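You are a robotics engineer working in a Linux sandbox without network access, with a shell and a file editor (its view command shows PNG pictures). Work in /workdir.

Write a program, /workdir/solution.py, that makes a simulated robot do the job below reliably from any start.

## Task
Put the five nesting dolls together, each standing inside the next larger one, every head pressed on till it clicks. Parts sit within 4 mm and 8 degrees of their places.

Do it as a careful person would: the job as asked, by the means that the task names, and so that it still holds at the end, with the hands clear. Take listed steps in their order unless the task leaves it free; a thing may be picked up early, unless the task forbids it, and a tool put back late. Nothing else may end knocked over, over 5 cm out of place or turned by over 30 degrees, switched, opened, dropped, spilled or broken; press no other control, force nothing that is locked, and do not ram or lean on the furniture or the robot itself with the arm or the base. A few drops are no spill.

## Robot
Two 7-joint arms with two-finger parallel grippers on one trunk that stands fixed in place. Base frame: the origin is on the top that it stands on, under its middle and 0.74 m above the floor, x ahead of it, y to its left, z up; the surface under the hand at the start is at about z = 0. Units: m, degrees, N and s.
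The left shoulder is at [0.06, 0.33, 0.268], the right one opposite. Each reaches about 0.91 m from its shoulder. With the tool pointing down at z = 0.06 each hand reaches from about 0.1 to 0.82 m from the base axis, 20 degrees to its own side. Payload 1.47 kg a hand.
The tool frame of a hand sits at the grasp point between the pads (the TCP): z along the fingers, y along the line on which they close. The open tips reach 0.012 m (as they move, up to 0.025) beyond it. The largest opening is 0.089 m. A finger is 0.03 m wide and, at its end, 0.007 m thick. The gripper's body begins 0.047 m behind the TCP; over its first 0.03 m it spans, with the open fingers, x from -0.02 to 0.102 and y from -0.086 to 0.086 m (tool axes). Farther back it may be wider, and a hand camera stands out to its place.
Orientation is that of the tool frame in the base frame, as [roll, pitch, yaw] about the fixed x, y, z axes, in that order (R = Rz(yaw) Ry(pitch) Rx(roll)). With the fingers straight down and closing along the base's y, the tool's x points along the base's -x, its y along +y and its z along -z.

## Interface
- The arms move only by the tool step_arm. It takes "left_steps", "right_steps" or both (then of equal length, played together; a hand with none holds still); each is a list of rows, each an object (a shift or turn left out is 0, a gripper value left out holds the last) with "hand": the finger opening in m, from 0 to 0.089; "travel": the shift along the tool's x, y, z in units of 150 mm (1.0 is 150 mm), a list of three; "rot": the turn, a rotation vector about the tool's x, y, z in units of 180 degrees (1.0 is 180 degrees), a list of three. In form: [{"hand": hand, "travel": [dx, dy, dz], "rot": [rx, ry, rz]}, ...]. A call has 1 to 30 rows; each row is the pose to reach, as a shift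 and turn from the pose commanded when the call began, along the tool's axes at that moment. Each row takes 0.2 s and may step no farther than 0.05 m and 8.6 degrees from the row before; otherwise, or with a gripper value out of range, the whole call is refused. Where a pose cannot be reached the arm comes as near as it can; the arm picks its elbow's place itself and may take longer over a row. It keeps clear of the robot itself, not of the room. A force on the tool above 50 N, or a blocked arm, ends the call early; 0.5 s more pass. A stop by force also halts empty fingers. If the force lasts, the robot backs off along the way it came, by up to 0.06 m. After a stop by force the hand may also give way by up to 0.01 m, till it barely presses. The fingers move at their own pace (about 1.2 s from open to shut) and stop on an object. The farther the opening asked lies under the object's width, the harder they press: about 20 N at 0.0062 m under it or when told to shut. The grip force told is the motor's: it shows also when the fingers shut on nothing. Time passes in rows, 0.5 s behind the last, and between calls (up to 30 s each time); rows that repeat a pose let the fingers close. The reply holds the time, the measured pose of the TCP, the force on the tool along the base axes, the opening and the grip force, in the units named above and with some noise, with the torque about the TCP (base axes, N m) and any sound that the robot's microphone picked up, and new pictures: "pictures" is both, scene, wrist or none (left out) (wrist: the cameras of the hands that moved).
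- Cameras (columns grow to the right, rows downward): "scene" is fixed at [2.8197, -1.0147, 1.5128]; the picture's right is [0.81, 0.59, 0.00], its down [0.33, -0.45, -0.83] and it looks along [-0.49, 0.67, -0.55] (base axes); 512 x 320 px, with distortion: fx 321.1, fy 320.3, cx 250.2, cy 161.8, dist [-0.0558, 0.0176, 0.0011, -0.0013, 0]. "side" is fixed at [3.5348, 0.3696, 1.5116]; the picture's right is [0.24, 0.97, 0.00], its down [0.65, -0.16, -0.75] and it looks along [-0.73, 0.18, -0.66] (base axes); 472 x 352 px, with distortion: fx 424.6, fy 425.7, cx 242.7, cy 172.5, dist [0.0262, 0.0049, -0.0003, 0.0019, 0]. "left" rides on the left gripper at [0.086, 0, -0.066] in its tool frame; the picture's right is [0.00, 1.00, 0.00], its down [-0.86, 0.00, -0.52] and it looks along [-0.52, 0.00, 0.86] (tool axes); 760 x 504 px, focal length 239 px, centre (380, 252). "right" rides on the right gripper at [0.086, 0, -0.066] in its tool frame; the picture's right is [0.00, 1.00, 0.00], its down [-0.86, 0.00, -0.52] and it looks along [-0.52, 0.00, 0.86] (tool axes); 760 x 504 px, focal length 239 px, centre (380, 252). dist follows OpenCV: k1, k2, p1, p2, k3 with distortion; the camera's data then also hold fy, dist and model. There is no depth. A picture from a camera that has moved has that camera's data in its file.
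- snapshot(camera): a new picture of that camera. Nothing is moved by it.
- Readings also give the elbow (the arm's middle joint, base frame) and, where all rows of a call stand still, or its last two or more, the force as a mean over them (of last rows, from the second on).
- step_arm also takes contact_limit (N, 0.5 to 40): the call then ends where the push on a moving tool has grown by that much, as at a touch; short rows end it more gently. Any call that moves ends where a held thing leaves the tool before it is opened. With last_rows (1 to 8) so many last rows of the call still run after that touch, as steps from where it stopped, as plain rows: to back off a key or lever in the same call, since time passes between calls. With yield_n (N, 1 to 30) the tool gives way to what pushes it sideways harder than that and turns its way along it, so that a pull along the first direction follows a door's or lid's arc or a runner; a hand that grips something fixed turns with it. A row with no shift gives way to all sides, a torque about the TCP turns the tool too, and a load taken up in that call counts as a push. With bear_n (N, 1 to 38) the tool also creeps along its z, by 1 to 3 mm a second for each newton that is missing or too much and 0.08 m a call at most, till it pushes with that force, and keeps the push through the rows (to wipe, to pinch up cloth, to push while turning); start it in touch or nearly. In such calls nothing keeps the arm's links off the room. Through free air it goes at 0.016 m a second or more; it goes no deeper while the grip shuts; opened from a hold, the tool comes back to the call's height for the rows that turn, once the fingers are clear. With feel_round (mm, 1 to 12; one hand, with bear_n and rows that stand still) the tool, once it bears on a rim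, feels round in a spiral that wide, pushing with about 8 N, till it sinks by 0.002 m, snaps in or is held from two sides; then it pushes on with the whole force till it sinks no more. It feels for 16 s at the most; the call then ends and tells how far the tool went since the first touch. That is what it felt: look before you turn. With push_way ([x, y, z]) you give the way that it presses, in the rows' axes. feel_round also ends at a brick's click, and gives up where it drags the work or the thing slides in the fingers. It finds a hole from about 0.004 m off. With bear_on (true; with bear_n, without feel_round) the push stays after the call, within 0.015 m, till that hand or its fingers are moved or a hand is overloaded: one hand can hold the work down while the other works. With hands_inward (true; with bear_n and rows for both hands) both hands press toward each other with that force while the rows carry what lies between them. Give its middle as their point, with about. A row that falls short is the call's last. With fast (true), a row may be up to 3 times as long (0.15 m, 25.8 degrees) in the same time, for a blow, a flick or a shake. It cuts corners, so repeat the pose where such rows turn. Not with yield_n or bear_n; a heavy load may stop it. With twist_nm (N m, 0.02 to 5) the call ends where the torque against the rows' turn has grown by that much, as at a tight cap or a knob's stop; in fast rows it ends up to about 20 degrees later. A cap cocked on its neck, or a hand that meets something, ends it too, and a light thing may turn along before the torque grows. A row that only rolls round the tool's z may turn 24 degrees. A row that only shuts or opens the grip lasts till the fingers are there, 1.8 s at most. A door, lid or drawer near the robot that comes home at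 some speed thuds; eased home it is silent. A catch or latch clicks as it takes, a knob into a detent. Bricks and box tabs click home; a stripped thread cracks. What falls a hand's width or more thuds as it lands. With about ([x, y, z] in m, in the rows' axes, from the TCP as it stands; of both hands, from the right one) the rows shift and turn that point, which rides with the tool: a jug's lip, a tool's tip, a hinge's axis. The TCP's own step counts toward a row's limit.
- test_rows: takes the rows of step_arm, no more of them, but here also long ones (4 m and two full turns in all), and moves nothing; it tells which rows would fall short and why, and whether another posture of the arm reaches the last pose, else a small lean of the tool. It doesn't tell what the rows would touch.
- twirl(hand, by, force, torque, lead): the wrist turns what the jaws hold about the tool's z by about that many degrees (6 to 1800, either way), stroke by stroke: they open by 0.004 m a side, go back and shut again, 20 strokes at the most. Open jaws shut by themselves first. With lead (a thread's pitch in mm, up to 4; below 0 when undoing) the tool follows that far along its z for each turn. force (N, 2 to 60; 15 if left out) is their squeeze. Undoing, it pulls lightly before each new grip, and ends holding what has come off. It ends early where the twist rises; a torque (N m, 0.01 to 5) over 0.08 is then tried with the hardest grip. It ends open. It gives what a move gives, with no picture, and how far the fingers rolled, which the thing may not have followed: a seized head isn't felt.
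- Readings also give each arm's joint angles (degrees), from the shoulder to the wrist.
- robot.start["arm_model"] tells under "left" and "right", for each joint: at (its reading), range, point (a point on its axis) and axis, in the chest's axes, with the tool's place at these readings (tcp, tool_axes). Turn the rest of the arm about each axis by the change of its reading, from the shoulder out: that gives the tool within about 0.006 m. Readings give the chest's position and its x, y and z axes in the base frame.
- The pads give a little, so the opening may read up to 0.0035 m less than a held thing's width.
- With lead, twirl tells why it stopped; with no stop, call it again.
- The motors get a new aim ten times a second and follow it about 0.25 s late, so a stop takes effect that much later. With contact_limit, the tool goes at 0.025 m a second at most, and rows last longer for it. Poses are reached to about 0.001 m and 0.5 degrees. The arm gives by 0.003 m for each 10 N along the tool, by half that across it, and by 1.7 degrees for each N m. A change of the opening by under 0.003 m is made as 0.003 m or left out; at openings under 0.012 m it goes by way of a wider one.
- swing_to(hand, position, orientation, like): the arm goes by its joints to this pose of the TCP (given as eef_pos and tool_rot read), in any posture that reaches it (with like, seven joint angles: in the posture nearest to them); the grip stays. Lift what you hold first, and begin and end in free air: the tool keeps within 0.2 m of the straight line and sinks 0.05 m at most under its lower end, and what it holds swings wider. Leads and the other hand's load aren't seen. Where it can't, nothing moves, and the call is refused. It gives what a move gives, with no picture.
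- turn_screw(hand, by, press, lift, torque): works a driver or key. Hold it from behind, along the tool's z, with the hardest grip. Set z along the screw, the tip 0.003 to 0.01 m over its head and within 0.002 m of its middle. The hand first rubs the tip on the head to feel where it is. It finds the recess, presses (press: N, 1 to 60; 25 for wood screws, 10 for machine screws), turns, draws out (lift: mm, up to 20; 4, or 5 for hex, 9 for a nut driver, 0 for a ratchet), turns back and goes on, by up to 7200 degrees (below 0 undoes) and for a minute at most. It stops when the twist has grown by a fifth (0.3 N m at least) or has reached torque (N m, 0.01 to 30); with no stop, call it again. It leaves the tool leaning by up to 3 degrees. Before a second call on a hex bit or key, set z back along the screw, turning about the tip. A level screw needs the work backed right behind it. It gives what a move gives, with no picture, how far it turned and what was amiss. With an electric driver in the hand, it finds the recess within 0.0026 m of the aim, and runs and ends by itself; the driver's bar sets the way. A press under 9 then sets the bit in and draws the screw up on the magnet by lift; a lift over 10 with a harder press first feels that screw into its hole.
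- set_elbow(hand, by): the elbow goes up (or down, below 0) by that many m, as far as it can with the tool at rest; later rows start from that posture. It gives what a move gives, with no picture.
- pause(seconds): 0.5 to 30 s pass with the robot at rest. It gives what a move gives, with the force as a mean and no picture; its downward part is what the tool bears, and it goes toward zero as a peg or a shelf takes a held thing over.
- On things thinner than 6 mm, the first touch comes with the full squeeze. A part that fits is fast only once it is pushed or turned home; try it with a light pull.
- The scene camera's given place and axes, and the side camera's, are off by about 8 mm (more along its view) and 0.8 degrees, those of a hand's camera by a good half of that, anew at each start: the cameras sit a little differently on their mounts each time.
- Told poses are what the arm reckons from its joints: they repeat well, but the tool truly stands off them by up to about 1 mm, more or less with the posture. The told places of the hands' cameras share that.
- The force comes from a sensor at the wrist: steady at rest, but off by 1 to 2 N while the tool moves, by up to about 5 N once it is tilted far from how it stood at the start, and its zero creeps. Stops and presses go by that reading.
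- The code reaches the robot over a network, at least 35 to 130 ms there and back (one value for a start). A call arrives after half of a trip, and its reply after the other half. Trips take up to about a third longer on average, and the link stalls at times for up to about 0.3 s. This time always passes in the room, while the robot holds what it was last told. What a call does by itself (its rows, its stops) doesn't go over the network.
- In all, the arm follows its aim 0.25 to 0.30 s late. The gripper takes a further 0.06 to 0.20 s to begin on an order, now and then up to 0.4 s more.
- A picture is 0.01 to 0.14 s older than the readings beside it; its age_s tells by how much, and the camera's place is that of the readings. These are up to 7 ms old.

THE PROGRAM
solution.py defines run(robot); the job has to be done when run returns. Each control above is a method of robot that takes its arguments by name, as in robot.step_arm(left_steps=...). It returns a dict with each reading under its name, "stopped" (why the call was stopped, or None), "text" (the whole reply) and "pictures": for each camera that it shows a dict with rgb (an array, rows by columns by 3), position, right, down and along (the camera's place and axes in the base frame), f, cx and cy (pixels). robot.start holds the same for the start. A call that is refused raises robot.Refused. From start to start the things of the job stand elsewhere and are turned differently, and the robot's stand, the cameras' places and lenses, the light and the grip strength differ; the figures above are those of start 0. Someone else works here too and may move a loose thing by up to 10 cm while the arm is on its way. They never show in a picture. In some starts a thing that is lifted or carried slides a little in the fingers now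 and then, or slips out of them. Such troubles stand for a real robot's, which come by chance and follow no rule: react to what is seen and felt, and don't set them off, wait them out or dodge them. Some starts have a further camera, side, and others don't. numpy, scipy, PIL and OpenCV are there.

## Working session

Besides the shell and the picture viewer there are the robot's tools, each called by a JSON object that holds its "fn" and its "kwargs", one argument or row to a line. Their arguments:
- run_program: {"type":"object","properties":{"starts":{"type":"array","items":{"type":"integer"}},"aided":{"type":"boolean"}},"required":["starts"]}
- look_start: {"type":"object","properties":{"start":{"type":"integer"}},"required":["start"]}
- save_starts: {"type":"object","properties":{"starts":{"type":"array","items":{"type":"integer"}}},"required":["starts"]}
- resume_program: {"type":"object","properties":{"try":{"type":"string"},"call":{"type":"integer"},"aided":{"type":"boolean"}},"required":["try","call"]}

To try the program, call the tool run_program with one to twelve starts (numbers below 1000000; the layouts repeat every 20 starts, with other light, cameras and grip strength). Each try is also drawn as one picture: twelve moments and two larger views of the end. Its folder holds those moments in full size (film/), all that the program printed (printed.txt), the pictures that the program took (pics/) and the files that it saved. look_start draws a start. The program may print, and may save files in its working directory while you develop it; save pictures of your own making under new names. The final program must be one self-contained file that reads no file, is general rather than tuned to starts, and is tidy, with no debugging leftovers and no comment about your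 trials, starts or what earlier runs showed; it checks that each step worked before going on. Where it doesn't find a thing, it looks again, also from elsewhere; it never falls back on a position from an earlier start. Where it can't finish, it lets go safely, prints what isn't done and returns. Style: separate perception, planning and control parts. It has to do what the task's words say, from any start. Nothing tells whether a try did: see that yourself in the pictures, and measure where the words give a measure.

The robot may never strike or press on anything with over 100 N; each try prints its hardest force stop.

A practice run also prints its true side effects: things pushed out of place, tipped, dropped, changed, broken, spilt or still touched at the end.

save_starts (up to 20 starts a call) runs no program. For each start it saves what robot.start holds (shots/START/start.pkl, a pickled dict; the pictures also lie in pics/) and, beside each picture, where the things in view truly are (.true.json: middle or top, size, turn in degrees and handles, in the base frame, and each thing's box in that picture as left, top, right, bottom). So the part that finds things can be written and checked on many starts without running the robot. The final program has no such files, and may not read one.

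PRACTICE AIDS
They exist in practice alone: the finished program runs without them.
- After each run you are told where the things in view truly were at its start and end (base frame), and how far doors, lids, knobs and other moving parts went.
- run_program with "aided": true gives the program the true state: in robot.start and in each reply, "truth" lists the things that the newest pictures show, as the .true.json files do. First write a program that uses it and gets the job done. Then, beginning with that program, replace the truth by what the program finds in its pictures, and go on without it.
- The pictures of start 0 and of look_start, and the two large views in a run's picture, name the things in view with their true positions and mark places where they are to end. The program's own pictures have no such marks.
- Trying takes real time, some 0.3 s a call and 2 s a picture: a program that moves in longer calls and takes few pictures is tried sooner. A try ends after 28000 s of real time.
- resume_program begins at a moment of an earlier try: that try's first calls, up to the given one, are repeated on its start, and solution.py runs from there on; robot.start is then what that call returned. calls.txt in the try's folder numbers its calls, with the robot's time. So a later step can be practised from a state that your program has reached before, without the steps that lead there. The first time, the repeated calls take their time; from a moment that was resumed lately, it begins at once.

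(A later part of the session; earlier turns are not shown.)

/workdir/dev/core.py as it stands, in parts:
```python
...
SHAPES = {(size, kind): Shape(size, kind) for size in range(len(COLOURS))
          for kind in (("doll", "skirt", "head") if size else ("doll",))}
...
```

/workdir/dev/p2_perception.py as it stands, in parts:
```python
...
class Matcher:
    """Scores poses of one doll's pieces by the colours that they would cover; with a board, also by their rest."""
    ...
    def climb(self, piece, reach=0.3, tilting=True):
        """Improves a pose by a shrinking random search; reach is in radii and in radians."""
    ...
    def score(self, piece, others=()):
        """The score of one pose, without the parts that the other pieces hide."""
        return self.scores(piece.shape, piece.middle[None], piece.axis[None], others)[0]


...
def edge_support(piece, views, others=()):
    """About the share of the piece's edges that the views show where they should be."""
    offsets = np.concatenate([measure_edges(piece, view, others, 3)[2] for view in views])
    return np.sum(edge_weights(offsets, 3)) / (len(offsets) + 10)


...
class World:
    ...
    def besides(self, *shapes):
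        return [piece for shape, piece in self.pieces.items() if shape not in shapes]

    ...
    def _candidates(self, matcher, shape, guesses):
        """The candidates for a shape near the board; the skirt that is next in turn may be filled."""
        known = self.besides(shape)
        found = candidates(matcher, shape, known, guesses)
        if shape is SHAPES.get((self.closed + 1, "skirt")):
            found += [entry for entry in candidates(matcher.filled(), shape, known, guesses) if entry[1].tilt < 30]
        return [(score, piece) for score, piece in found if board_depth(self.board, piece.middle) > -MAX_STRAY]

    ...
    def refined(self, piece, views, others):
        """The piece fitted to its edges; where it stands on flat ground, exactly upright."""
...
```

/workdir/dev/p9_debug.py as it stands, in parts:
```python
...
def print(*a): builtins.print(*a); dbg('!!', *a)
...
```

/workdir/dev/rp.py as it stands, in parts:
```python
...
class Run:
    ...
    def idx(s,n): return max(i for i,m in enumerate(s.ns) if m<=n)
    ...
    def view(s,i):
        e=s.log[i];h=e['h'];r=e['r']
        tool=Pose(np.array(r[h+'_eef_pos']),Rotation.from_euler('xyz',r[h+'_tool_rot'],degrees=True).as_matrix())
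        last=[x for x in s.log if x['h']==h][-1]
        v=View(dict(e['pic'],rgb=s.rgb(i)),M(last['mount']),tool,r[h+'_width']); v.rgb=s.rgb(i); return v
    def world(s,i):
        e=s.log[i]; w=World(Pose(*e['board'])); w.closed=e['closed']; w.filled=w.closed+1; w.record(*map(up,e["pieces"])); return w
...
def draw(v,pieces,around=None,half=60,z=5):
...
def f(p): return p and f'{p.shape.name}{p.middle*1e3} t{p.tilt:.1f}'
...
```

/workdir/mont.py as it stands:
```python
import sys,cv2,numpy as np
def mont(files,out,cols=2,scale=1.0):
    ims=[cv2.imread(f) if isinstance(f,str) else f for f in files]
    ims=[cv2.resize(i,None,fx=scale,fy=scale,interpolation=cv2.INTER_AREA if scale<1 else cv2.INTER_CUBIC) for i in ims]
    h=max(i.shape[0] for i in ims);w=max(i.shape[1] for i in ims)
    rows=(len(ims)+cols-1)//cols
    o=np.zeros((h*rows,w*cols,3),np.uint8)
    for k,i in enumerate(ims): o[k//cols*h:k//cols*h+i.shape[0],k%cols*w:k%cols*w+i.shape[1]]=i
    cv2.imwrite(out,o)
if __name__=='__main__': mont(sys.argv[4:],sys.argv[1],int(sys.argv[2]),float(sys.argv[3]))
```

```bash
cd /workdir && cat > dev/e1.py <<'EOF'
from rp import *
r=Run('032_start807277')
ims=[]
w=r.world(r.idx(184)); p=w.pieces[SHAPES[1,'doll']]
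print([n for n in r.ns if 150<n<225])
for n in (157,160,163,174,177,184,211,214):
    i=r.idx(n); v=r.view(i)
    ims.append(draw(v,[p],p.middle,half=50,z=3))
mont(ims,'/workdir/v/a.png',4)
EOF
./py dev/e1.py; sed -n 1,700p dev/p2_perception.py | sed -n '150,693p'
```

```text
[157, 160, 163, 166, 169, 174, 177, 184, 194, 197, 200, 203, 206, 211, 214, 221]

    def _cover(self, shape, middles, axes, others=()):
        """For each view: the pixels of the patches, the areas they show and the evidence there."""
        places, areas, materials = shape.patches
        turned = frames_along(axes).transpose(0, 2, 1)
        points, normals = places @ turned + middles[:, None], areas @ turned
        for view, evidence in zip(self.views, self.evidence):
            sight = view.camera.at - points
            shown = np.maximum(np.einsum("ijk,ijk->ij", sight, normals), 0)
            shown *= view.focal ** 2 / np.einsum("ijk,ijk->ij", sight, sight) ** 1.5
            if self.cup:
                shown *= self._over_the_rim(points, sight)
            if others:
                shown *= ~hidden(points.reshape(-1, 3), view.camera.at, others).reshape(shown.shape)
            pixels = view.project(points)
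            yield view, pixels, shown, view.sample(evidence, pixels)[:, np.arange(len(places)), materials]

    def scores(self, shape, middles, axes, others=()):
        scores = sum((shown * votes).sum(1) for _, _, shown, votes in self._cover(shape, middles, axes, others))
        return scores - 0.25 * np.abs(scores) * unrest(self.board, shape, middles, axes) if self.board else scores

    def quality(self, piece, others=()):
        """The share of the piece's paint and wood that shows as such where in sight, and the share in sight."""
        total = seen = whole = 1e-9
        materials = piece.shape.patches[2]
        for view, pixels, shown, _ in self._cover(piece.shape, piece.middle[None], piece.axis[None]):
            shown = shown * (materials <= WOOD)
            clear = shown * ~hidden(piece.surface(), view.camera.at, others) * view.sample(view.open, pixels)
            total += np.sum(clear * np.where(materials == PAINT, view.sample(view.paints[self.size], pixels),
                                             view.sample(view.wood, pixels)))
            seen += np.sum(clear)
            whole += np.sum(shown)
        return total / max(seen, 20.0), seen / whole

    def spots(self):
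        """Sight lines (origin, direction) through the larger blobs of the doll's paint."""
        found = []
        for view in self.views:
            mask = (view.paints[self.size] * view.open > 0.5).astype(np.uint8)
            mask = cv2.morphologyEx(mask, cv2.MORPH_OPEN, np.ones((2, 2)))
            _, _, stats, centres = cv2.connectedComponentsWithStats(
                cv2.morphologyEx(mask, cv2.MORPH_CLOSE, np.ones((5, 5))))
            origin = view.camera.at
            for area, centre in zip(stats[1:, cv2.CC_STAT_AREA], centres[1:]):
                ray = view.ray(centre)
                if area < 8 or ray[2] > -0.25:
                    continue
                distance = (0.02 - origin[2]) / ray[2]
                place = origin + distance * ray
                slant = ray @ view.camera.axes[:, 2]
                extent = area * slant ** 3 * (distance / view.focal / RADII[self.size]) ** 2
                if 0.1 < extent < 12 and board_depth(self.board, place) > -MAX_STRAY:
                    found.append((extent, place, origin, ray))
        kept = []
        for spot in sorted(found, key=lambda spot: -spot[0]):
            if all(np.linalg.norm(spot[1] - other[1]) > 0.8 * RADII[self.size] for other in kept):
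                kept.append(spot)
        return [spot[2:] for spot in kept[:12]]

    def search(self, shape, origin, ray, ground):
        """Likely poses of the shape near a sight line, resting at about that height."""
        steps = np.linspace(-0.8, 0.8, 5) * shape.radius
        shifts = np.array(list(itertools.product(steps, steps, [0])))
        starts = []
        for tilt, headings in ((0, 1), (180, 1), (shape.lying_tilt, 12)):
            middles = origin + ray * (ground + shape.rest_height(tilt) - origin[2]) / ray[2] + shifts
            for heading in np.arange(headings) * 360 / headings:
                axis = turn(level(heading), tilt) @ UP
                scores = self.scores(shape, middles, axis[None])
                starts.append((scores.max(), Piece(shape, middles[scores.argmax()], axis)))
        best = [starts[0]] + sorted(starts[1:], key=lambda start: -start[0])[:3]
        return ([self.climb(piece) for score, piece in best if score > 0]
                + [self.climb(piece, tilting=False) for score, piece in best[:1] if score > 0])

    def climb(self, piece, reach=0.3, tilting=True):
        """Improves a pose by a shrinking random search; reach is in radii and in radians."""
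        random = np.random.default_rng(0)
        shape, middle, axis = piece.shape, piece.middle, piece.axis
        for spread in reach * 0.78 ** np.arange(9):
            middles = middle + random.normal(0, spread * shape.radius, (48, 3)) * (0.7, 0.7, 0.4)
            axes = unit(axis + random.normal(0, spread, (48, 3)) * tilting)
            middles[0], axes[0] = middle, axis
            best = np.argsort(-self.scores(shape, middles, axes))[:5]
            middle, axis = middles[best].mean(0), unit(axes[best].mean(0))
        return Piece(shape, middle, axis)

    def score(self, piece, others=()):
        """The score of one pose, without the parts that the other pieces hide."""
        return self.scores(piece.shape, piece.middle[None], piece.axis[None], others)[0]


def hidden(points, eye, pieces):
    """Which points have one of the pieces between them and the eye."""
    rays = unit(eye - points)
    blocked = np.zeros(len(points), bool)
    for piece in pieces:
        along = np.sum((piece.middle - points) * rays, 1)
        near = np.linalg.norm(points + rays * along[:, None] - piece.middle, axis=1) < piece.shape.bound
        if near.any():
            steps = along[near, None] + np.linspace(-1, 1, 24) * piece.shape.bound
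            gaps = piece.gap_to(points[near, None] + steps[..., None] * rays[near, None])
            blocked[near] |= np.any((gaps < -0.0004) & (steps > 0.001), 1)
    return blocked


def overlap(a, b):
    """Whether two pieces, taken as solid, would take the same room."""
    if np.linalg.norm(a.middle - b.middle) > a.shape.bound + b.shape.bound:
        return False
    return max(np.mean(a.gap_to(b.surface()) < -0.002), np.mean(b.gap_to(a.surface()) < -0.002)) > 0.12


def model_edges(piece, eye):
    """The edges that the piece shows: points, outward directions across the sight, material inside."""
    frame = Pose(piece.foot, frames_along(piece.axis))
    eye = frame.to_local(eye)
    points, normals, materials = piece.shape.mesh
    facing = np.sum((eye - points) * normals, -1)
    materials = np.broadcast_to(materials[:, None], facing.shape)
    edges = []
    for direction in (0, 1):
        facing2, points2, normals2, materials2 = (
            np.roll(array, -1, direction) for array in (facing, points, normals, materials))
        crossing = facing * facing2 < 0
        crossing[-1] = False
        share = (facing[crossing] / (facing - facing2)[crossing])[:, None]
        edges.append((points[crossing] * (1 - share) + points2[crossing] * share,
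                      unit(normals[crossing] * (1 - share) + normals2[crossing] * share),
                      np.where(facing > 0, materials, materials2)[crossing]))
    for material, place, faces, outward in piece.shape.rings:
        ring, outward, *faces = revolve(np.array([place, outward, *faces], float), 64)
        shown = np.all([np.sum(unit(eye - ring) * face, 1) > 0.1 for face in faces], 0)
        across = unit(np.cross(np.cross(UP, ring), eye - ring))
        across *= np.sign(np.sum(across * outward, 1))[:, None]
        edges.append((ring[shown], across[shown], np.full(shown.sum(), material)))
    points, across, materials = (np.concatenate(column) for column in zip(*edges))
    keep = materials != DARK
    return frame.to_world(points[keep]), across[keep] @ frame.axes.T, materials[keep]


def measure_edges(piece, view, others, reach):
    """Seeks the piece's edges up to `reach` pixels from where they are expected.

    Returns the model points in sight, their directions (in pixels per metre) and the offsets found
    (in pixels; huge where there is no edge).
    """
    eye = view.camera.at
    points, across, materials = model_edges(piece, eye)
    shown = ~hidden(points, eye, [piece, *others]) & (view.camera.to_local(points)[:, 2] > 0.02)
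    if not shown.any():
        return np.zeros((0, 3)), np.zeros((0, 3)), np.zeros(0)
    points, across, materials = points[shown], across[shown], materials[shown, None]
    pixels = view.project(points)
    slope = (view.project(points + 1e-4 * across) - pixels) / 1e-4
    steps = np.arange(-reach - 2, reach + 2.1, 0.5)
    lines = pixels[:, None] + steps[:, None] * unit(slope)[:, None]
    colours = view.sample(view.image, lines)
    change = np.linalg.norm(colours[:, 5:-3] - colours[:, 3:-5], axis=2)
    inside = np.select([materials == PAINT, materials == WOOD],
                       [view.sample(view.paints[piece.shape.size], lines), view.sample(view.wood, lines)],
                       -2 * np.log(colours.sum(2) + 0.03))
    if piece.shape.kind != "skirt":
        inside = inside + 0.4 * view.sample(view.wood, lines) * (materials == PAINT)  # the face and the apron
    fitting = ramp(inside[:, :-8] - inside[:, 8:], 0.0, 0.4)
    fitting = ndimage.maximum_filter1d(fitting, 3, axis=1)
    fitting *= ndimage.minimum_filter1d(view.sample(view.open, lines), 7, axis=1)[:, 4:-4] > 0.99
    before, here, after = change[:, :-2], change[:, 1:-1], change[:, 2:]
    offsets = steps[5:-5]
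    merit = (here >= before) & (here > after) & (here > 0.012)
    merit = merit * np.sqrt(here) * fitting[:, 1:-1] * np.exp(-0.5 * (offsets / reach) ** 2)
    best = np.arange(len(points)), merit.argmax(1)
    fine = 0.25 * (after - before)[best] / np.maximum((2 * here - before - after)[best], 1e-6)
    found = (merit[best] > 0) & (fitting[:, 1:-1][best] > 0.5)
    across = across * np.linalg.norm(slope, axis=1, keepdims=True)
    in_sight = view.sample(view.open, pixels[None])[0] > 0.99
    return points[in_sight], across[in_sight], np.where(found, offsets[best[1]] + fine, 1e6)[in_sight]


def motion_rows(points, across, pivot):
    """How edge offsets change with a small shift, and a small turn about the pivot."""
    return np.hstack([across, np.cross(points - pivot, across)])


def edge_weights(offsets, reach):
    return 1 / (1 + (offsets / (0.25 * reach)) ** 2)


def edge_support(piece, views, others=()):
    """About the share of the piece's edges that the views show where they should be."""
    offsets = np.concatenate([measure_edges(piece, view, others, 3)[2] for view in views])
    return np.sum(edge_weights(offsets, 3)) / (len(offsets) + 10)


def nudged(piece, step):
    return Piece(piece.shape, piece.middle + step[:3], Rotation.from_rotvec(step[3:]).apply(piece.axis))


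def stiffness(shift, degrees, axes=np.eye(3), lever=np.zeros(3)):
    """The weight that ties a pose: a shift or turn of that much counts as one edge point a pixel off.

    Both are along the given axes; the shift is that of the point at `lever` from the middle.
    """
    spread = np.r_[np.broadcast_to(shift, 3), np.broadcast_to(np.radians(degrees), 3)]
    rows = np.block([[axes.T, np.cross(lever, axes.T)], [np.zeros((3, 3)), axes.T]]) / spread[:, None]
    return rows.T @ rows


def fit_piece(piece, views, others=(), trust=None, reaches=(5, 4, 3, 2, 2, 2)):
    """Fits a pose to the edges in the views; `trust` ties it to the pose that it starts from."""
    trust = stiffness(0.01, 20) if trust is None else trust
    moved = np.zeros(6)
    for reach in reaches:
        normal, pull = trust.copy(), -trust @ moved
        for view in views:
            points, across, offsets = measure_edges(piece, view, others, reach)
            rows = motion_rows(points, across, piece.middle)
            weighted = rows.T * edge_weights(offsets, reach)
            normal += weighted @ rows
            pull += weighted @ offsets
        step = np.linalg.solve(normal, pull)
        moved += step
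        piece = nudged(piece, step)
    return piece


def fit_load(load, share, view):
    """Finds a held piece again: it may have slid down between the pads, or swung about them.

    The load is given and returned in the tool frame; it is held at that share of its height.
    One that hangs straight by its dome has no cause to swing.
    """
    tool, pivot = view.tool, load.point_at(share)
    down = unit(tool.axes[2] * (-1, 0, -1))
    hangs = share == DOME and angle_between(load.axis, -UP) < 10
    slides = np.arange(0, MAX_SLIDE * load.shape.full_height if hangs else 0.016, 0.003)
    trust = stiffness((0.0001 if hangs else 0.001) + 0.0003 * np.abs(down), (0.2, 0.1 if hangs else 1, 0.2),
                      tool.axes, tool.axes @ (pivot - load.middle))
    matcher, fits = Matcher(load.shape.size, [view]), []
    for slide, swing in itertools.product(slides, (0,) if hangs else (0, -10, 10, -22, 22, -35, 35)):
        swung = turn((0, 1, 0), swing)
        start = load.carried_by(Pose(pivot + slide * down - swung @ pivot, swung))
        piece = fit_piece(start.carried_by(tool), [view], trust=trust, reaches=(4, 3, 3, 2, 2))
        support = edge_support(piece, [view]) * matcher.quality(piece)[0]
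        fits.append(((support + 0.01) * (1 - abs(swing) / 100) * (1 - 15 * slide), piece))
    return best_of(fits).carried_by(tool.inverse())


def calibrate_roughly(mount, pieces, views):
    """Finds the camera's level offset from how the pieces' colours seem to shift as the wrist turns."""
    steps = np.linspace(-0.036, 0.036, 25)
    shifts = np.array(list(itertools.product(steps, steps, [0])))
    rows, seen = [0.05 * np.eye(4)], [np.zeros(4)]
    for view in views:
        if np.linalg.norm(lean_of(view.tool)) < 5:
            scores = sum(Matcher(piece.shape.size, [view]).scores(piece.shape, piece.middle + shifts, piece.axis[None])
                         for piece in pieces)
            if scores.max() > 50:
                rows.append(np.hstack([np.eye(2), -view.tool.axes[:2, :2]]))
                seen.append(shifts[scores.argmax(), :2])
    shift, offset = np.linalg.lstsq(np.vstack(rows), np.concatenate(seen), rcond=None)[0].reshape(2, 2)
    mount.correct(np.r_[offset @ mount.pose.axes[:2], 0, 0, 0])
    return [replace(piece, middle=piece.middle + np.r_[shift, 0]) for piece in pieces]


def calibrate(mount, pieces, views):
    """Fits the camera's mount and the pieces together, to views with the wrist turned variously."""
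    pieces, trust = calibrate_roughly(mount, pieces, views), stiffness(0.006, 0.8)
    for reach in (14, 14, 12, 12, 9, 9, 7, 7, 5, 5, 4, 3, 2, 2, 2):
        normal = np.kron(np.eye(len(pieces) + 1), stiffness(0.004, 12 / reach))
        pull = np.zeros(len(normal))
        normal[:6, :6], pull[:6] = trust, -trust @ mount.correction
        for (index, piece), view in itertools.product(enumerate(pieces, 1), views):
            others = [other for other in pieces if other is not piece]
            points, across, offsets = measure_edges(piece, view, others, reach)
            rows = np.hstack([-motion_rows(points, across, view.camera.at) @ np.kron(np.eye(2), view.camera.axes),
                              motion_rows(points, across, piece.middle)])
            weighted = rows.T * edge_weights(offsets, reach)
            slots = np.r_[0:6, 6 * index:6 * index + 6]
            normal[np.ix_(slots, slots)] += weighted @ rows
            pull[slots] += weighted @ offsets
        steps = np.linalg.solve(normal, pull).reshape(-1, 6)
        mount.correct(steps[0])
        pieces = [nudged(piece, step) for piece, step in zip(pieces, steps[1:])]
    return pieces


def find_board(views):
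    """The pose of the work board, a brown rectangle on the pale table, or None."""
    cell, half = 0.004, 72
    x, y = np.meshgrid(*(np.arange(low, high, cell) for low, high in WORK_AREA.T), indexing="ij")
    plane = np.dstack([x, y, np.full_like(x, BOARD_TOP)])
    votes = seen = 0
    for view in views:
        pixels = view.project(plane)
        votes += view.sample(view.board * view.open, pixels)
        seen += view.sample(view.open, pixels)
    votes /= np.maximum(seen, 1)
    around = plane[:2 * half + 1, :2 * half + 1] - plane[half, half]

    def pattern(heading, shift=(0, 0)):
        depth = board_depth(Pose(np.r_[shift, 0], turn(UP, heading)), around)
        return np.tanh(depth / cell) * np.exp(-(depth / 0.02) ** 2)

    matches = [cv2.filter2D(votes, -1, pattern(heading), borderType=cv2.BORDER_CONSTANT)
               for heading in range(0, 180, 3)]
    step, i, j = np.unravel_index(np.argmax(matches), np.shape(matches))
    window = np.pad(votes, half)[i:i + 2 * half + 1, j:j + 2 * half + 1]
    best = optimize.minimize(lambda v: -np.sum(window * pattern(3 * step + v[2], v[:2] * cell)),
                             np.zeros(3), method="Powell", options={"xtol": 0.02})
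    if -best.fun < 0.15 * np.abs(pattern(0)).sum():
        return None
    return Pose(plane[i, j] + np.r_[best.x[:2] * cell, 0], turn(UP, 3 * step + best.x[2]))


def pierces_wall(piece, skirt):
    """Whether the piece would be partly inside the skirt and partly beside it."""
    points = piece.surface()
    beside = ((points - skirt.foot) @ skirt.axis < skirt.shape.height - 0.004) & (skirt.gap_to(points) > 0.002)
    return overlap(piece, skirt) and beside.mean() > 0.05


def fits_into(shape, other):
    return other.kind == "skirt" and other.size > shape.size


def caps(head, skirt):
    """Whether the one is the other's head and lies loose on its mouth."""
    return ((head.shape.kind, skirt.shape.kind) == ("head", "skirt") and head.shape.size == skirt.shape.size
            and angle_between(head.axis, skirt.axis) < 60
            and np.linalg.norm(head.foot - skirt.point_at(SEAM)) < 0.6 * skirt.shape.radius + 0.003)


def clash(a, b):
    """Whether two pieces can't both be where they are said to be."""
    if caps(a, b) or caps(b, a):
        return False
    if fits_into(b.shape, a.shape):
        a, b = b, a
    return pierces_wall(a, b) if fits_into(a.shape, b.shape) else overlap(a, b)


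def cup_of(piece, others):
    """The skirt that the piece is in, or None."""
    return next((other for other in others if fits_into(piece.shape, other.shape) and overlap(piece, other)), None)


def is_borne(piece, others):
    """Whether the piece rests on the ground or on another one."""
    return piece.lowest > -0.012 and (piece.lowest < BOARD_TOP + 0.015
                                      or any(other.gap_to(piece.surface()).min() < 0.003 for other in others))


def candidates(matcher, shape, known, guesses=()):
    """The poses at which the views show the shape, as (score, piece): on the ground or in a skirt."""
    pieces = [matcher.climb(guess, 0.15) for guess in guesses]
    spots = matcher.spots()
    for origin, ray in spots:
        pieces += matcher.search(shape, origin, ray, BOARD_TOP / 2)
    tries = [(matcher, piece, 1.15 if piece in guesses else 1.0) for piece in (*guesses, *pieces)
             if not cup_of(piece, known)]
    for skirt in known:
        mouth = skirt.foot + skirt.axis * skirt.shape.height
        if fits_into(shape, skirt.shape) and any(
                np.linalg.norm(np.cross(mouth - origin, ray)) < 1.5 * skirt.shape.radius for origin, ray in spots):
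            inside = matcher.within(skirt)
            upright = standing(shape, skirt.foot + FLOOR * skirt.axis, skirt.axis)
            tries.append((inside, inside.climb(upright, 0.06), 1.3))
            for ground in (skirt.lowest + FLOOR, skirt.highest - shape.radius / 2):
                tries += [(inside, piece, 1.0) for piece in inside.search(shape, skirt.middle, -UP, ground)]
    found = []
    for judge, piece, likelihood in tries:
        if (is_borne(piece, known) and not any(clash(piece, other) for other in known)
                and judge.quality(piece, [other for other in known if other is not judge.cup])[0] > GOOD_MATCH):
            found.append((likelihood * judge.score(piece), piece))
    return [(score, piece) for score, piece in found if score > 0]


def total_score(found):
    return sum(score for score, _ in found)


def paired(one, other, views):
    """Two candidates together, each with its score cut by the share of it that the other hides."""
    return [(score * np.mean([~hidden(piece.surface(), view.camera.at, [cover]) for view in views]), piece)
            for (score, piece), (_, cover) in ((one, other), (other, one))]


def capped(matcher, skirt):
    """The skirt and its head, as (score, piece), if the views show the head loose on it, square or aslant."""
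    matcher, shape, options = matcher.within(None), SHAPES[matcher.size, "head"], []
    for tilt, heading, lift in [(0, 0, 0), *itertools.product((12, 24, 36, 48), range(0, 360, 20), (0, 0.15, 0.3))]:
        axis = turn(level(heading), tilt) @ UP
        head = standing(shape, skirt.point_at(SEAM) + CHAMFER * UP + shape.radius * np.r_[0.3 * axis[:2], lift], axis)
        options.append([(matcher.score(skirt, [head]), skirt), (matcher.score(head) * (0.9 if tilt else 1), head)])
    best = max(options, key=total_score)
    quality, share = matcher.quality(best[1][1])
    return best if quality > 1.5 * GOOD_MATCH and share > 0.3 else []


def best_of(found):
    return max(found, key=lambda candidate: candidate[0], default=(0, None))[1]


class Sightings(dict):
    """Pieces by their shapes."""

    def __missing__(self, shape):
        raise Setback(f"the {shape.name} is out of sight")


class World:
    """What is known of the table: the board and the pieces that aren't shut away or in the hand."""

    def __init__(self, board):
        self.board, self.pieces = board, Sightings()
        self.closed = 0  # the largest doll that is closed, with all smaller ones in it
        self.filled = 0  # the largest skirt that was seen with its doll standing in it

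    def expected(self):
        return [shape for (size, kind), shape in SHAPES.items()
                if (size == self.closed if kind == "doll" else size > self.closed)]

    def besides(self, *shapes):
        return [piece for shape, piece in self.pieces.items() if shape not in shapes]

    def record(self, *pieces):
        self.pieces.update({piece.shape: piece for piece in pieces})

    def record_closed(self, skirt):
        self.closed = skirt.shape.size
        self.pieces = Sightings({shape: piece for shape, piece in self.pieces.items() if shape.size > self.closed})
        self.record(standing(SHAPES[self.closed, "doll"], skirt.foot))

    def find_all(self, views, held=None):
        """Finds the pieces anew, the large ones first; returns the shapes that weren't seen."""
        before, self.pieces = self.pieces, Sightings()
        for size in reversed(range(len(COLOURS))):
            if size < self.closed:
                break
            known = self.besides()
            found = [piece for _, piece in self._find_doll(Matcher(size, views, known, self.board), before, held)]
            self.record(*(self.refined(piece, views, known + [other for other in found if other is not piece])
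                          for piece in found))
            if self.filled == size and self.is_capped():
                self.record(seated(SHAPES[self.closed, "doll"], self.pieces[SHAPES[size, "skirt"]]))
                break
        return [shape for shape in self.expected() if shape not in self.pieces and shape is not held]

    def _candidates(self, matcher, shape, guesses):
        """The candidates for a shape near the board; the skirt that is next in turn may be filled."""
        known = self.besides(shape)
        found = candidates(matcher, shape, known, guesses)
        if shape is SHAPES.get((self.closed + 1, "skirt")):
            found += [entry for entry in candidates(matcher.filled(), shape, known, guesses) if entry[1].tilt < 30]
        return [(score, piece) for score, piece in found if board_depth(self.board, piece.middle) > -MAX_STRAY]

    def _find_doll(self, matcher, before, held):
        """The pieces of one doll that explain the most of its colour, as (score, piece)."""
        skirt, head, doll = (SHAPES.get((matcher.size, kind)) for kind in ("skirt", "head", "doll"))

        def seek(shape):
            guesses = [before[shape]] if shape in before else []
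            found = [] if shape in (held, None) else self._candidates(matcher, shape, guesses)
            return sorted(found, key=lambda candidate: -candidate[0])[:14]

        if held is doll:
            return []
        skirts, heads = seek(skirt), seek(head)
        choices = [[], *([one] for one in skirts + heads)]
        choices += [paired(one, other, matcher.views) for one, other in itertools.product(skirts, heads)
                    if not overlap(one[1], other[1])]
        if matcher.size == self.closed + 1 and held is None:
            wholes = [self.refined(whole, matcher.views, self.besides()) for _, whole in seek(doll)[:1]]
            choices += [capped(matcher, standing(skirt, piece.foot))
                        for piece in (before.get(skirt), *wholes) if piece and piece.tilt < 5]
        halves = max(choices, key=total_score)
        return halves if matcher.size > self.closed else self._whole_or_apart(seek(doll)[:1], halves)

    def _whole_or_apart(self, whole, halves):
        """Reopens the count if a closed doll is seen to have come apart."""
        if len(halves) == 2:
            (_, skirt), (_, head) = halves
            apart = np.linalg.norm(head.middle - skirt.middle) > 0.7 * skirt.shape.full_height
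            if apart and total_score(halves) > 1.4 * total_score(whole):
                self.closed -= 1
                return halves
        return whole

    def find_one(self, shape, views):
        """Finds one piece anew in close views, and refines its neighbours; None if it isn't in them."""
        others = self.besides(shape)
        matcher = Matcher(shape.size, views, others, self.board)
        guesses = [self.pieces[shape]] if shape in self.pieces else []
        found = self._candidates(matcher, shape, guesses)
        for guess, other in itertools.product(guesses, others):
            if caps(guess, other):
                found = capped(matcher, other)[1:] or found
        piece = best_of(found)
        if piece:
            piece = self.refined(piece, views, others)
            self.record(piece)
        return piece

    def refined(self, piece, views, others):
        """The piece fitted to its edges; where it stands on flat ground, exactly upright."""
        if cup_of(piece, others):
            return fit_piece(piece, views, others, stiffness(0.0005, 2))
        if any(caps(other, piece) for other in others):
            return fit_piece(piece, views, others, stiffness((0.0005, 0.0005, 0.00002), 0.05))
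        piece = fit_piece(piece, views, others)
        depth = board_depth(self.board, piece.foot)
        ground = BOARD_TOP * (depth > 0)
        if piece.tilt > 12 or -piece.shape.radius - 0.003 < depth < 0.006 or abs(piece.foot[2] - ground) > 0.004:
            return piece
        foot, trust = np.r_[piece.middle[:2], ground], stiffness((0.01, 0.01, 0.0004), 0.02)
        fits = [fit_piece(standing(piece.shape, foot + shift), views, others, trust, (4, 3, 2, 2))
                for shift in (0, *(0.0025 * level(heading) for heading in (0, 120, 240)))]
        return max(fits, key=lambda fit: edge_support(fit, views, others))

    def displaced(self, views):
        """The shapes whose recorded places are well in view and don't show them."""
        covered = (SHAPES[self.closed, "doll"], SHAPES[self.closed + 1, "skirt"]) if self.is_capped() else ()
        gone = []
        for shape, piece in self.pieces.items():
            quality, share = Matcher(shape.size, views).quality(piece, self.besides(shape))
            if share > 0.4 and quality < NO_MATCH and shape not in covered:
                gone.append(shape)
        return gone

    def is_capped(self):
        """Whether the head that is next in turn lies loose on its skirt."""
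        head, skirt = (self.pieces.get(SHAPES.get((self.closed + 1, kind))) for kind in ("head", "skirt"))
        return bool(head and skirt and caps(head, skirt))

    def holds_doll(self, skirt):
        """Whether the closed doll stands down on the floor of that skirt."""
        doll = self.pieces.get(SHAPES[self.closed, "doll"])
        if doll is None:
            return False
        off = doll.point_at(DOME) - seated(doll.shape, skirt).point_at(DOME)
        return (abs(off @ skirt.axis) < 0.003 and np.linalg.norm(off) < 0.0055
                and angle_between(doll.axis, skirt.axis) < 25)
```

View /workdir/v/a.png

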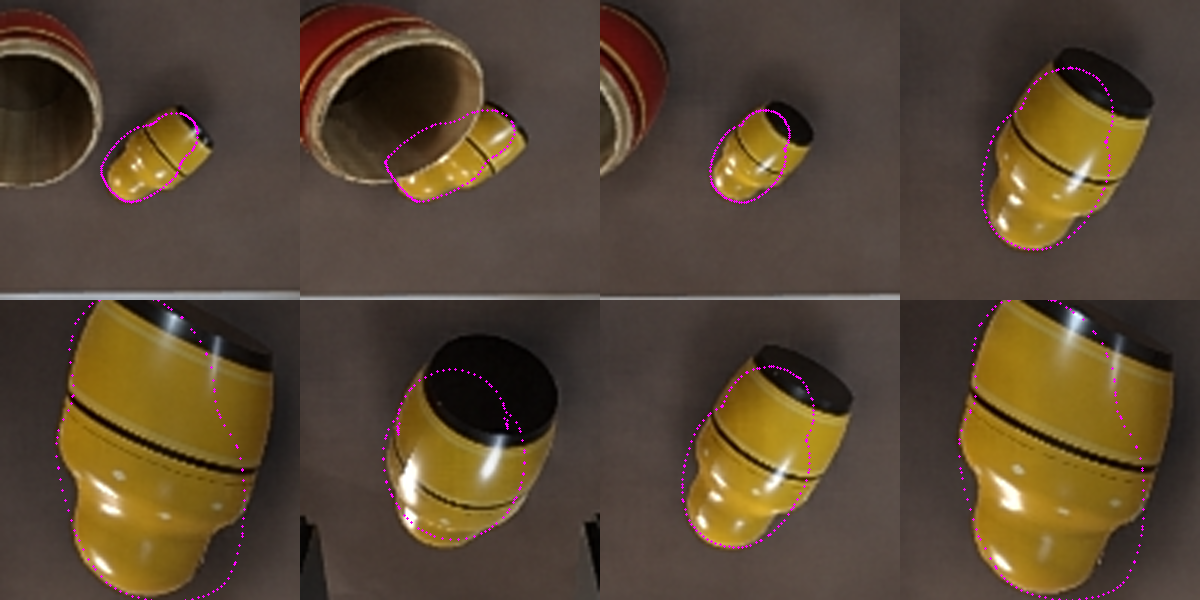

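```bash
cd /workdir && sed -n 1,150p dev/p2_perception.py; cat > dev/e1.py <<'EOF'
from rp import *
r=Run('032_start807277')
S=SHAPES[1,'doll']
for ns in ((174,177),(211,214),(157,160,163)):
    w=r.world(r.idx(ns[0])); views=[r.view(r.idx(n)) for n in ns]
    others=w.besides(S); m=Matcher(1,views,others,w.board)
    found=sorted(w._candidates(m,S,[w.pieces[S]] if S in w.pieces else []),key=lambda c:-c[0])
    print(ns)
    for s,p in found[:8]:
        q=w.refined(p,views,others)
        print(round(s),f(p),p.axis*10,'->',f(q),round(m.score(q)),round(edge_support(q,views,others),2))
    p=replace(found[0][1],axis=-found[0][1].axis); p=m.climb(p); q=w.refined(p,views,others)
    print('flip',round(m.score(p)),f(p),p.axis*10,'->',f(q),round(m.score(q)),round(edge_support(q,views,others),2))
EOF
./py dev/e1.py
```

```text
# ======================================================================================
# Perception
# ======================================================================================

# After white balance: hue, how far it may be off, and the saturation from which it counts.
PAINT_TONES = ((18, 7, 0.52), (41, 6.5, 0.48), (122, 52, 0.2), (222, 26, 0.28), (0, 9, 0.42))
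WOOD_TONE, CREAM_TONE, BOARD_TONE = (31.5, 6.5, 0.27), (39, 8, 0.2), (20, 16, 0.18)
SHADED_YELLOW_TONE = (34, 6.5, 0.5)  # the hue of wood, but more vivid for its brightness
WORK_AREA = np.array([(-0.15, -0.62), (0.9, 0.62)])
MAX_STRAY = 0.25  # pieces are sought this far round the board; beyond that begins the rest of the room
GOOD_MATCH, POOR_MATCH, NO_MATCH = 0.36, 0.18, 0.12
ONE_SIDED_BIAS = 0.00035  # a skirt of which only the near side shows seems this much nearer


def ramp(x, low, high):
    return np.clip((x - low) / (high - low), 0, 1)


def white_balanced(rgb):
    """The picture scaled so that its bright, pale parts (the table top) are 1, 1, 1."""
    pixels = rgb[::4, ::4].reshape(-1, 3).astype(float)
    pixels = pixels[(pixels.max(1) < 250) & (pixels.min(1) > 0.6 * pixels.max(1))]
    brightness = pixels.sum(1)
    white = np.median(pixels[brightness >= 0.75 * np.percentile(brightness, 97)], 0)
    return (rgb / white).astype(np.float32)


class Mount:
    """How a hand camera sits in the tool frame: its told pose, and a correction along its own axes."""

    def __init__(self, picture, tool):
        axes = np.array([picture["right"], picture["down"], picture["along"]]).T
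        self.told = Pose(tool.to_local(picture["position"]), Rotation.from_matrix(tool.axes.T @ axes).as_matrix())
        self.correction, self.pose = np.zeros(6), self.told

    def correct(self, step):
        self.correction = self.correction + step
        self.pose = self.told.then(Pose(self.correction[:3], Rotation.from_rotvec(self.correction[3:]).as_matrix()))


class View:
    """One picture of a hand camera, with the colours in it sorted."""

    def __init__(self, picture, mount, tool, opening):
        self.focal, self.centre = picture["f"], np.array([picture["cx"], picture["cy"]]) - 0.5
        self.mount, self.tool = mount, tool
        self.image = cv2.GaussianBlur(white_balanced(picture["rgb"]), (0, 0), 0.7)
        hue, saturation, value = cv2.split(cv2.cvtColor(self.image, cv2.COLOR_RGB2HSV))
        saturation = saturation * value / (value + 0.02)
        lit = ramp(saturation * value, 0.02, 0.045)

        def share(tone, spread, least):
            return (lit * ramp(-np.abs(wrap(hue - tone)), -1.25 * spread, -0.75 * spread)
                    * ramp(saturation, least - 0.06, least + 0.06))

        self.paints = [share(*tone) for tone in PAINT_TONES]
        vivid = ramp(saturation - 0.08 / (value + 0.01), 0.39, 0.47)
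        self.paints[1] = np.maximum(self.paints[1], share(*SHADED_YELLOW_TONE) * vivid)
        unpainted = np.clip(1 - sum(self.paints), 0, 1)
        self.wood = np.maximum(share(*WOOD_TONE), share(*CREAM_TONE)) * unpainted
        self.plain = (unpainted - self.wood) * ramp(value, 0.08, 0.16)
        brightest = cv2.dilate(value * self.wood, np.ones((15, 15))) + 1e-3
        self.hollow = self.wood * (1 - ramp(value / brightest, 0.55, 0.8) * ramp(saturation, 0.55, 0.42))
        self.board = self.plain * (share(*BOARD_TONE) - ramp(saturation, 0.2, 0.12) * ramp(value, 0.2, 0.4))
        self.open = self._open_pixels(opening)

    @property
    def camera(self):
        return self.tool.then(self.mount.pose)

    def _open_pixels(self, opening):
        """1 where the hand itself doesn't block the view."""
        mask = np.zeros(self.wood.shape, np.uint8)
        mask[1:-1, 1:-1] = 1
        for box in finger_boxes(opening) + [PALM_BOX]:
            corners = self.project(self.tool.to_world(np.array(list(itertools.product(*box)))))
            cv2.fillConvexPoly(mask, cv2.convexHull(corners.astype(np.int32)), 0)
        return cv2.erode(mask, np.ones((3, 3))).astype(np.float32)

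    def beside(self, pieces):
        """1 where none of the pieces is in the picture."""
        mask = np.ones_like(self.open)
        for piece in pieces:
            if self.camera.to_local(piece.middle)[2] > piece.shape.bound / 2:
                hull = cv2.convexHull(self.project(piece.surface()).astype(np.int32))
                cv2.fillConvexPoly(mask, hull, 0)
                cv2.polylines(mask, [hull], True, 0, 4)
        return mask

    def around(self, piece):
        """The same view with the piece blanked out."""
        view = copy.copy(self)
        view.open = self.open * self.beside([piece])
        return view

    def project(self, points):
        local = self.camera.to_local(points)
        return self.centre + self.focal * local[..., :2] / np.maximum(local[..., 2:], 1e-3)

    def ray(self, pixel):
        return unit(self.camera.axes @ np.r_[(pixel - self.centre) / self.focal, 1])

    @staticmethod
    def sample(image, pixels):
        """The image at a two-dimensional array of pixels; 0 outside it."""
        return cv2.remap(image, np.clip(pixels, -9, 9999).astype(np.float32), None, cv2.INTER_LINEAR)

    def evidence(self, size, known):
        """Per pixel and material, how much it speaks for a doll of that size being there.

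        The bare wood of the known skirts speaks for no other.
        """
        paint, plain = self.paints[size], self.plain
        unclaimed = self.beside(piece for piece in known if piece.shape.kind == "skirt")
        wood, hollow = self.wood * unclaimed, self.hollow * unclaimed
        return np.dstack([paint - 0.8 * plain + 0.3 * wood - 0.6 * self.hollow,
                          0.8 * wood - 0.4 * self.hollow - 0.4 * plain - 0.3 * paint,
                          hollow - 0.8 * plain - paint,
                          -0.7 * paint - 0.3 * self.wood,
                          0.3 * (wood + self.paints[1] * unclaimed) - 0.1 * plain]) * self.open[..., None]


class Matcher:
    """Scores poses of one doll's pieces by the colours that they would cover; with a board, also by their rest."""

    def __init__(self, size, views, known=(), board=None):
        self.size, self.views, self.board, self.cup = size, views, board, None
        self.evidence = [view.evidence(size, known) for view in views]

    def within(self, skirt):
        """A matcher for what isn't on the ground but in that skirt, if any, and so partly hidden."""
        matcher = copy.copy(self)
        matcher.cup, matcher.board = skirt, None
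        return matcher

    def filled(self):
        """A matcher for a skirt whose hollow is taken up by the next smaller doll."""
        matcher = copy.copy(self)
        matcher.evidence = [evidence.copy() for evidence in self.evidence]
        for view, evidence in zip(self.views, matcher.evidence):
            inner, own = view.paints[self.size - 1], view.paints[self.size]
            evidence[..., HOLE] = (0.4 * inner - 0.15 * view.plain - 0.6 * own) * view.open
        return matcher

    def _over_the_rim(self, points, sight):
        mouth = self.cup.foot + self.cup.axis * self.cup.shape.height
        below = (mouth - points) @ self.cup.axis
        crossing = points + sight * (below / np.maximum(sight @ self.cup.axis, 1e-6))[..., None]
        return (below < 0) | (np.linalg.norm(crossing - mouth, axis=-1) < self.cup.shape.radius - WALL)

(174, 177)
3646 yellow doll[254.2 -69.1  22.9] t78.6 [ 1.5 -9.7  2. ] -> yellow doll[254.5 -68.8  20.9] t75.0 3240 0.21
3566 yellow doll[251.9 -68.2  21.5] t81.5 [-2.1 -9.7  1.5] -> yellow doll[252.  -68.7  21.8] t74.8 3415 0.22
3542 yellow doll[253.  -68.7  20.7] t87.7 [  0.1 -10.    0.4] -> yellow doll[252.5 -71.   23. ] t75.9 3429 0.21
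3538 yellow doll[254.  -68.4  20.9] t83.5 [ 2.  -9.7  1.1] -> yellow doll[254.  -69.2  19.9] t83.0 3309 0.22
3222 yellow doll[252.1 -71.5  29.6] t0.0 [ 0.  0. 10.] -> yellow doll[252.4 -73.3  30.9] t0.0 3106 0.17
3218 yellow doll[253.4 -69.   22.4] t65.0 [ 2.6 -8.7  4.2] -> yellow doll[254.  -68.1  21.3] t68.2 2854 0.23
3143 yellow doll[252.4 -72.3  29. ] t0.2 [ 0. -0. 10.] -> yellow doll[252.9 -71.5  30.6] t0.0 3038 0.17
flip 4056 yellow doll[252.8 -67.8  22.4] t79.3 [0.1 9.8 1.9] -> yellow doll[252.7 -67.4  22.4] t88.6 3667 0.67
(211, 214)
3634 yellow doll[253.9 -70.   24.2] t78.8 [ 1.  -9.8  1.9] -> yellow doll[253.6 -69.8  23.6] t70.5 3384 0.23
3576 yellow doll[254.5 -68.7  21.1] t83.8 [ 1.7 -9.8  1.1] -> yellow doll[254.8 -69.2  19.7] t81.9 3295 0.23
3545 yellow doll[251.7 -68.6  21.2] t91.7 [-3.  -9.5 -0.3] -> yellow doll[251.9 -70.2  21. ] t88.5 3468 0.22
3538 yellow doll[252.9 -69.2  20.8] t88.3 [ -0.2 -10.    0.3] -> yellow doll[252.9 -70.5  22.7] t75.8 3533 0.19
3214 yellow doll[254.9 -69.3  23.9] t63.3 [ 2.  -8.7  4.5] -> yellow doll[254.8 -68.2  22. ] t66.6 2759 0.21
3181 yellow doll[252.5 -72.   29.6] t0.0 [ 0.  0. 10.] -> yellow doll[252.5 -73.8  30.9] t0.0 3081 0.17
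3163 yellow doll[252.4 -72.6  30. ] t0.8 [-0.   0.1 10. ] -> yellow doll[252.7 -69.9  30.8] t0.0 2958 0.16
flip 4072 yellow doll[252.7 -68.6  23.8] t78.5 [0.2 9.8 2. ] -> yellow doll[252.9 -67.6  22.6] t87.0 3700 0.65
(157, 160, 163)
1084 yellow doll[252.9 -68.1  21.4] t80.8 [ 1.7 -9.7  1.6] -> yellow doll[253.5 -69.   22.7] t64.5 870 0.4
1084 yellow doll[251.4 -71.6  21.2] t85.4 [-0.5 10.   0.8] -> yellow doll[252.4 -67.1  21.8] t87.9 1064 0.82
1081 yellow doll[251.5 -68.1  21.3] t81.5 [ 0.  -9.9  1.5] -> yellow doll[251.1 -68.8  21.2] t68.1 887 0.43
1075 yellow doll[249.7 -68.1  21.2] t82.1 [-1.2 -9.8  1.4] -> yellow doll[249.6 -68.7  19.4] t73.1 903 0.45
1027 yellow doll[253.9 -70.8  21.4] t85.8 [ 3.9 -9.2  0.7] -> yellow doll[253.1 -69.5  20.4] t82.9 1042 0.4
919 yellow doll[254.1 -72.7  29.7] t0.0 [ 0.  0. 10.] -> yellow doll[253.7 -74.2  32.5] t12.5 858 0.4
913 yellow doll[254.1 -71.6  30.4] t1.3 [ 0.2  0.1 10. ] -> yellow doll[253.1 -74.1  31.2] t0.0 906 0.29
897 yellow doll[254.  -71.9  21.5] t81.7 [-4.6  8.8  1.4] -> yellow doll[250.1 -70.2  20. ] t89.2 981 0.35
flip 1190 yellow doll[252.  -68.1  22.6] t77.2 [0.9 9.7 2.2] -> yellow doll[252.4 -67.1  21.8] t87.9 1064 0.83
```

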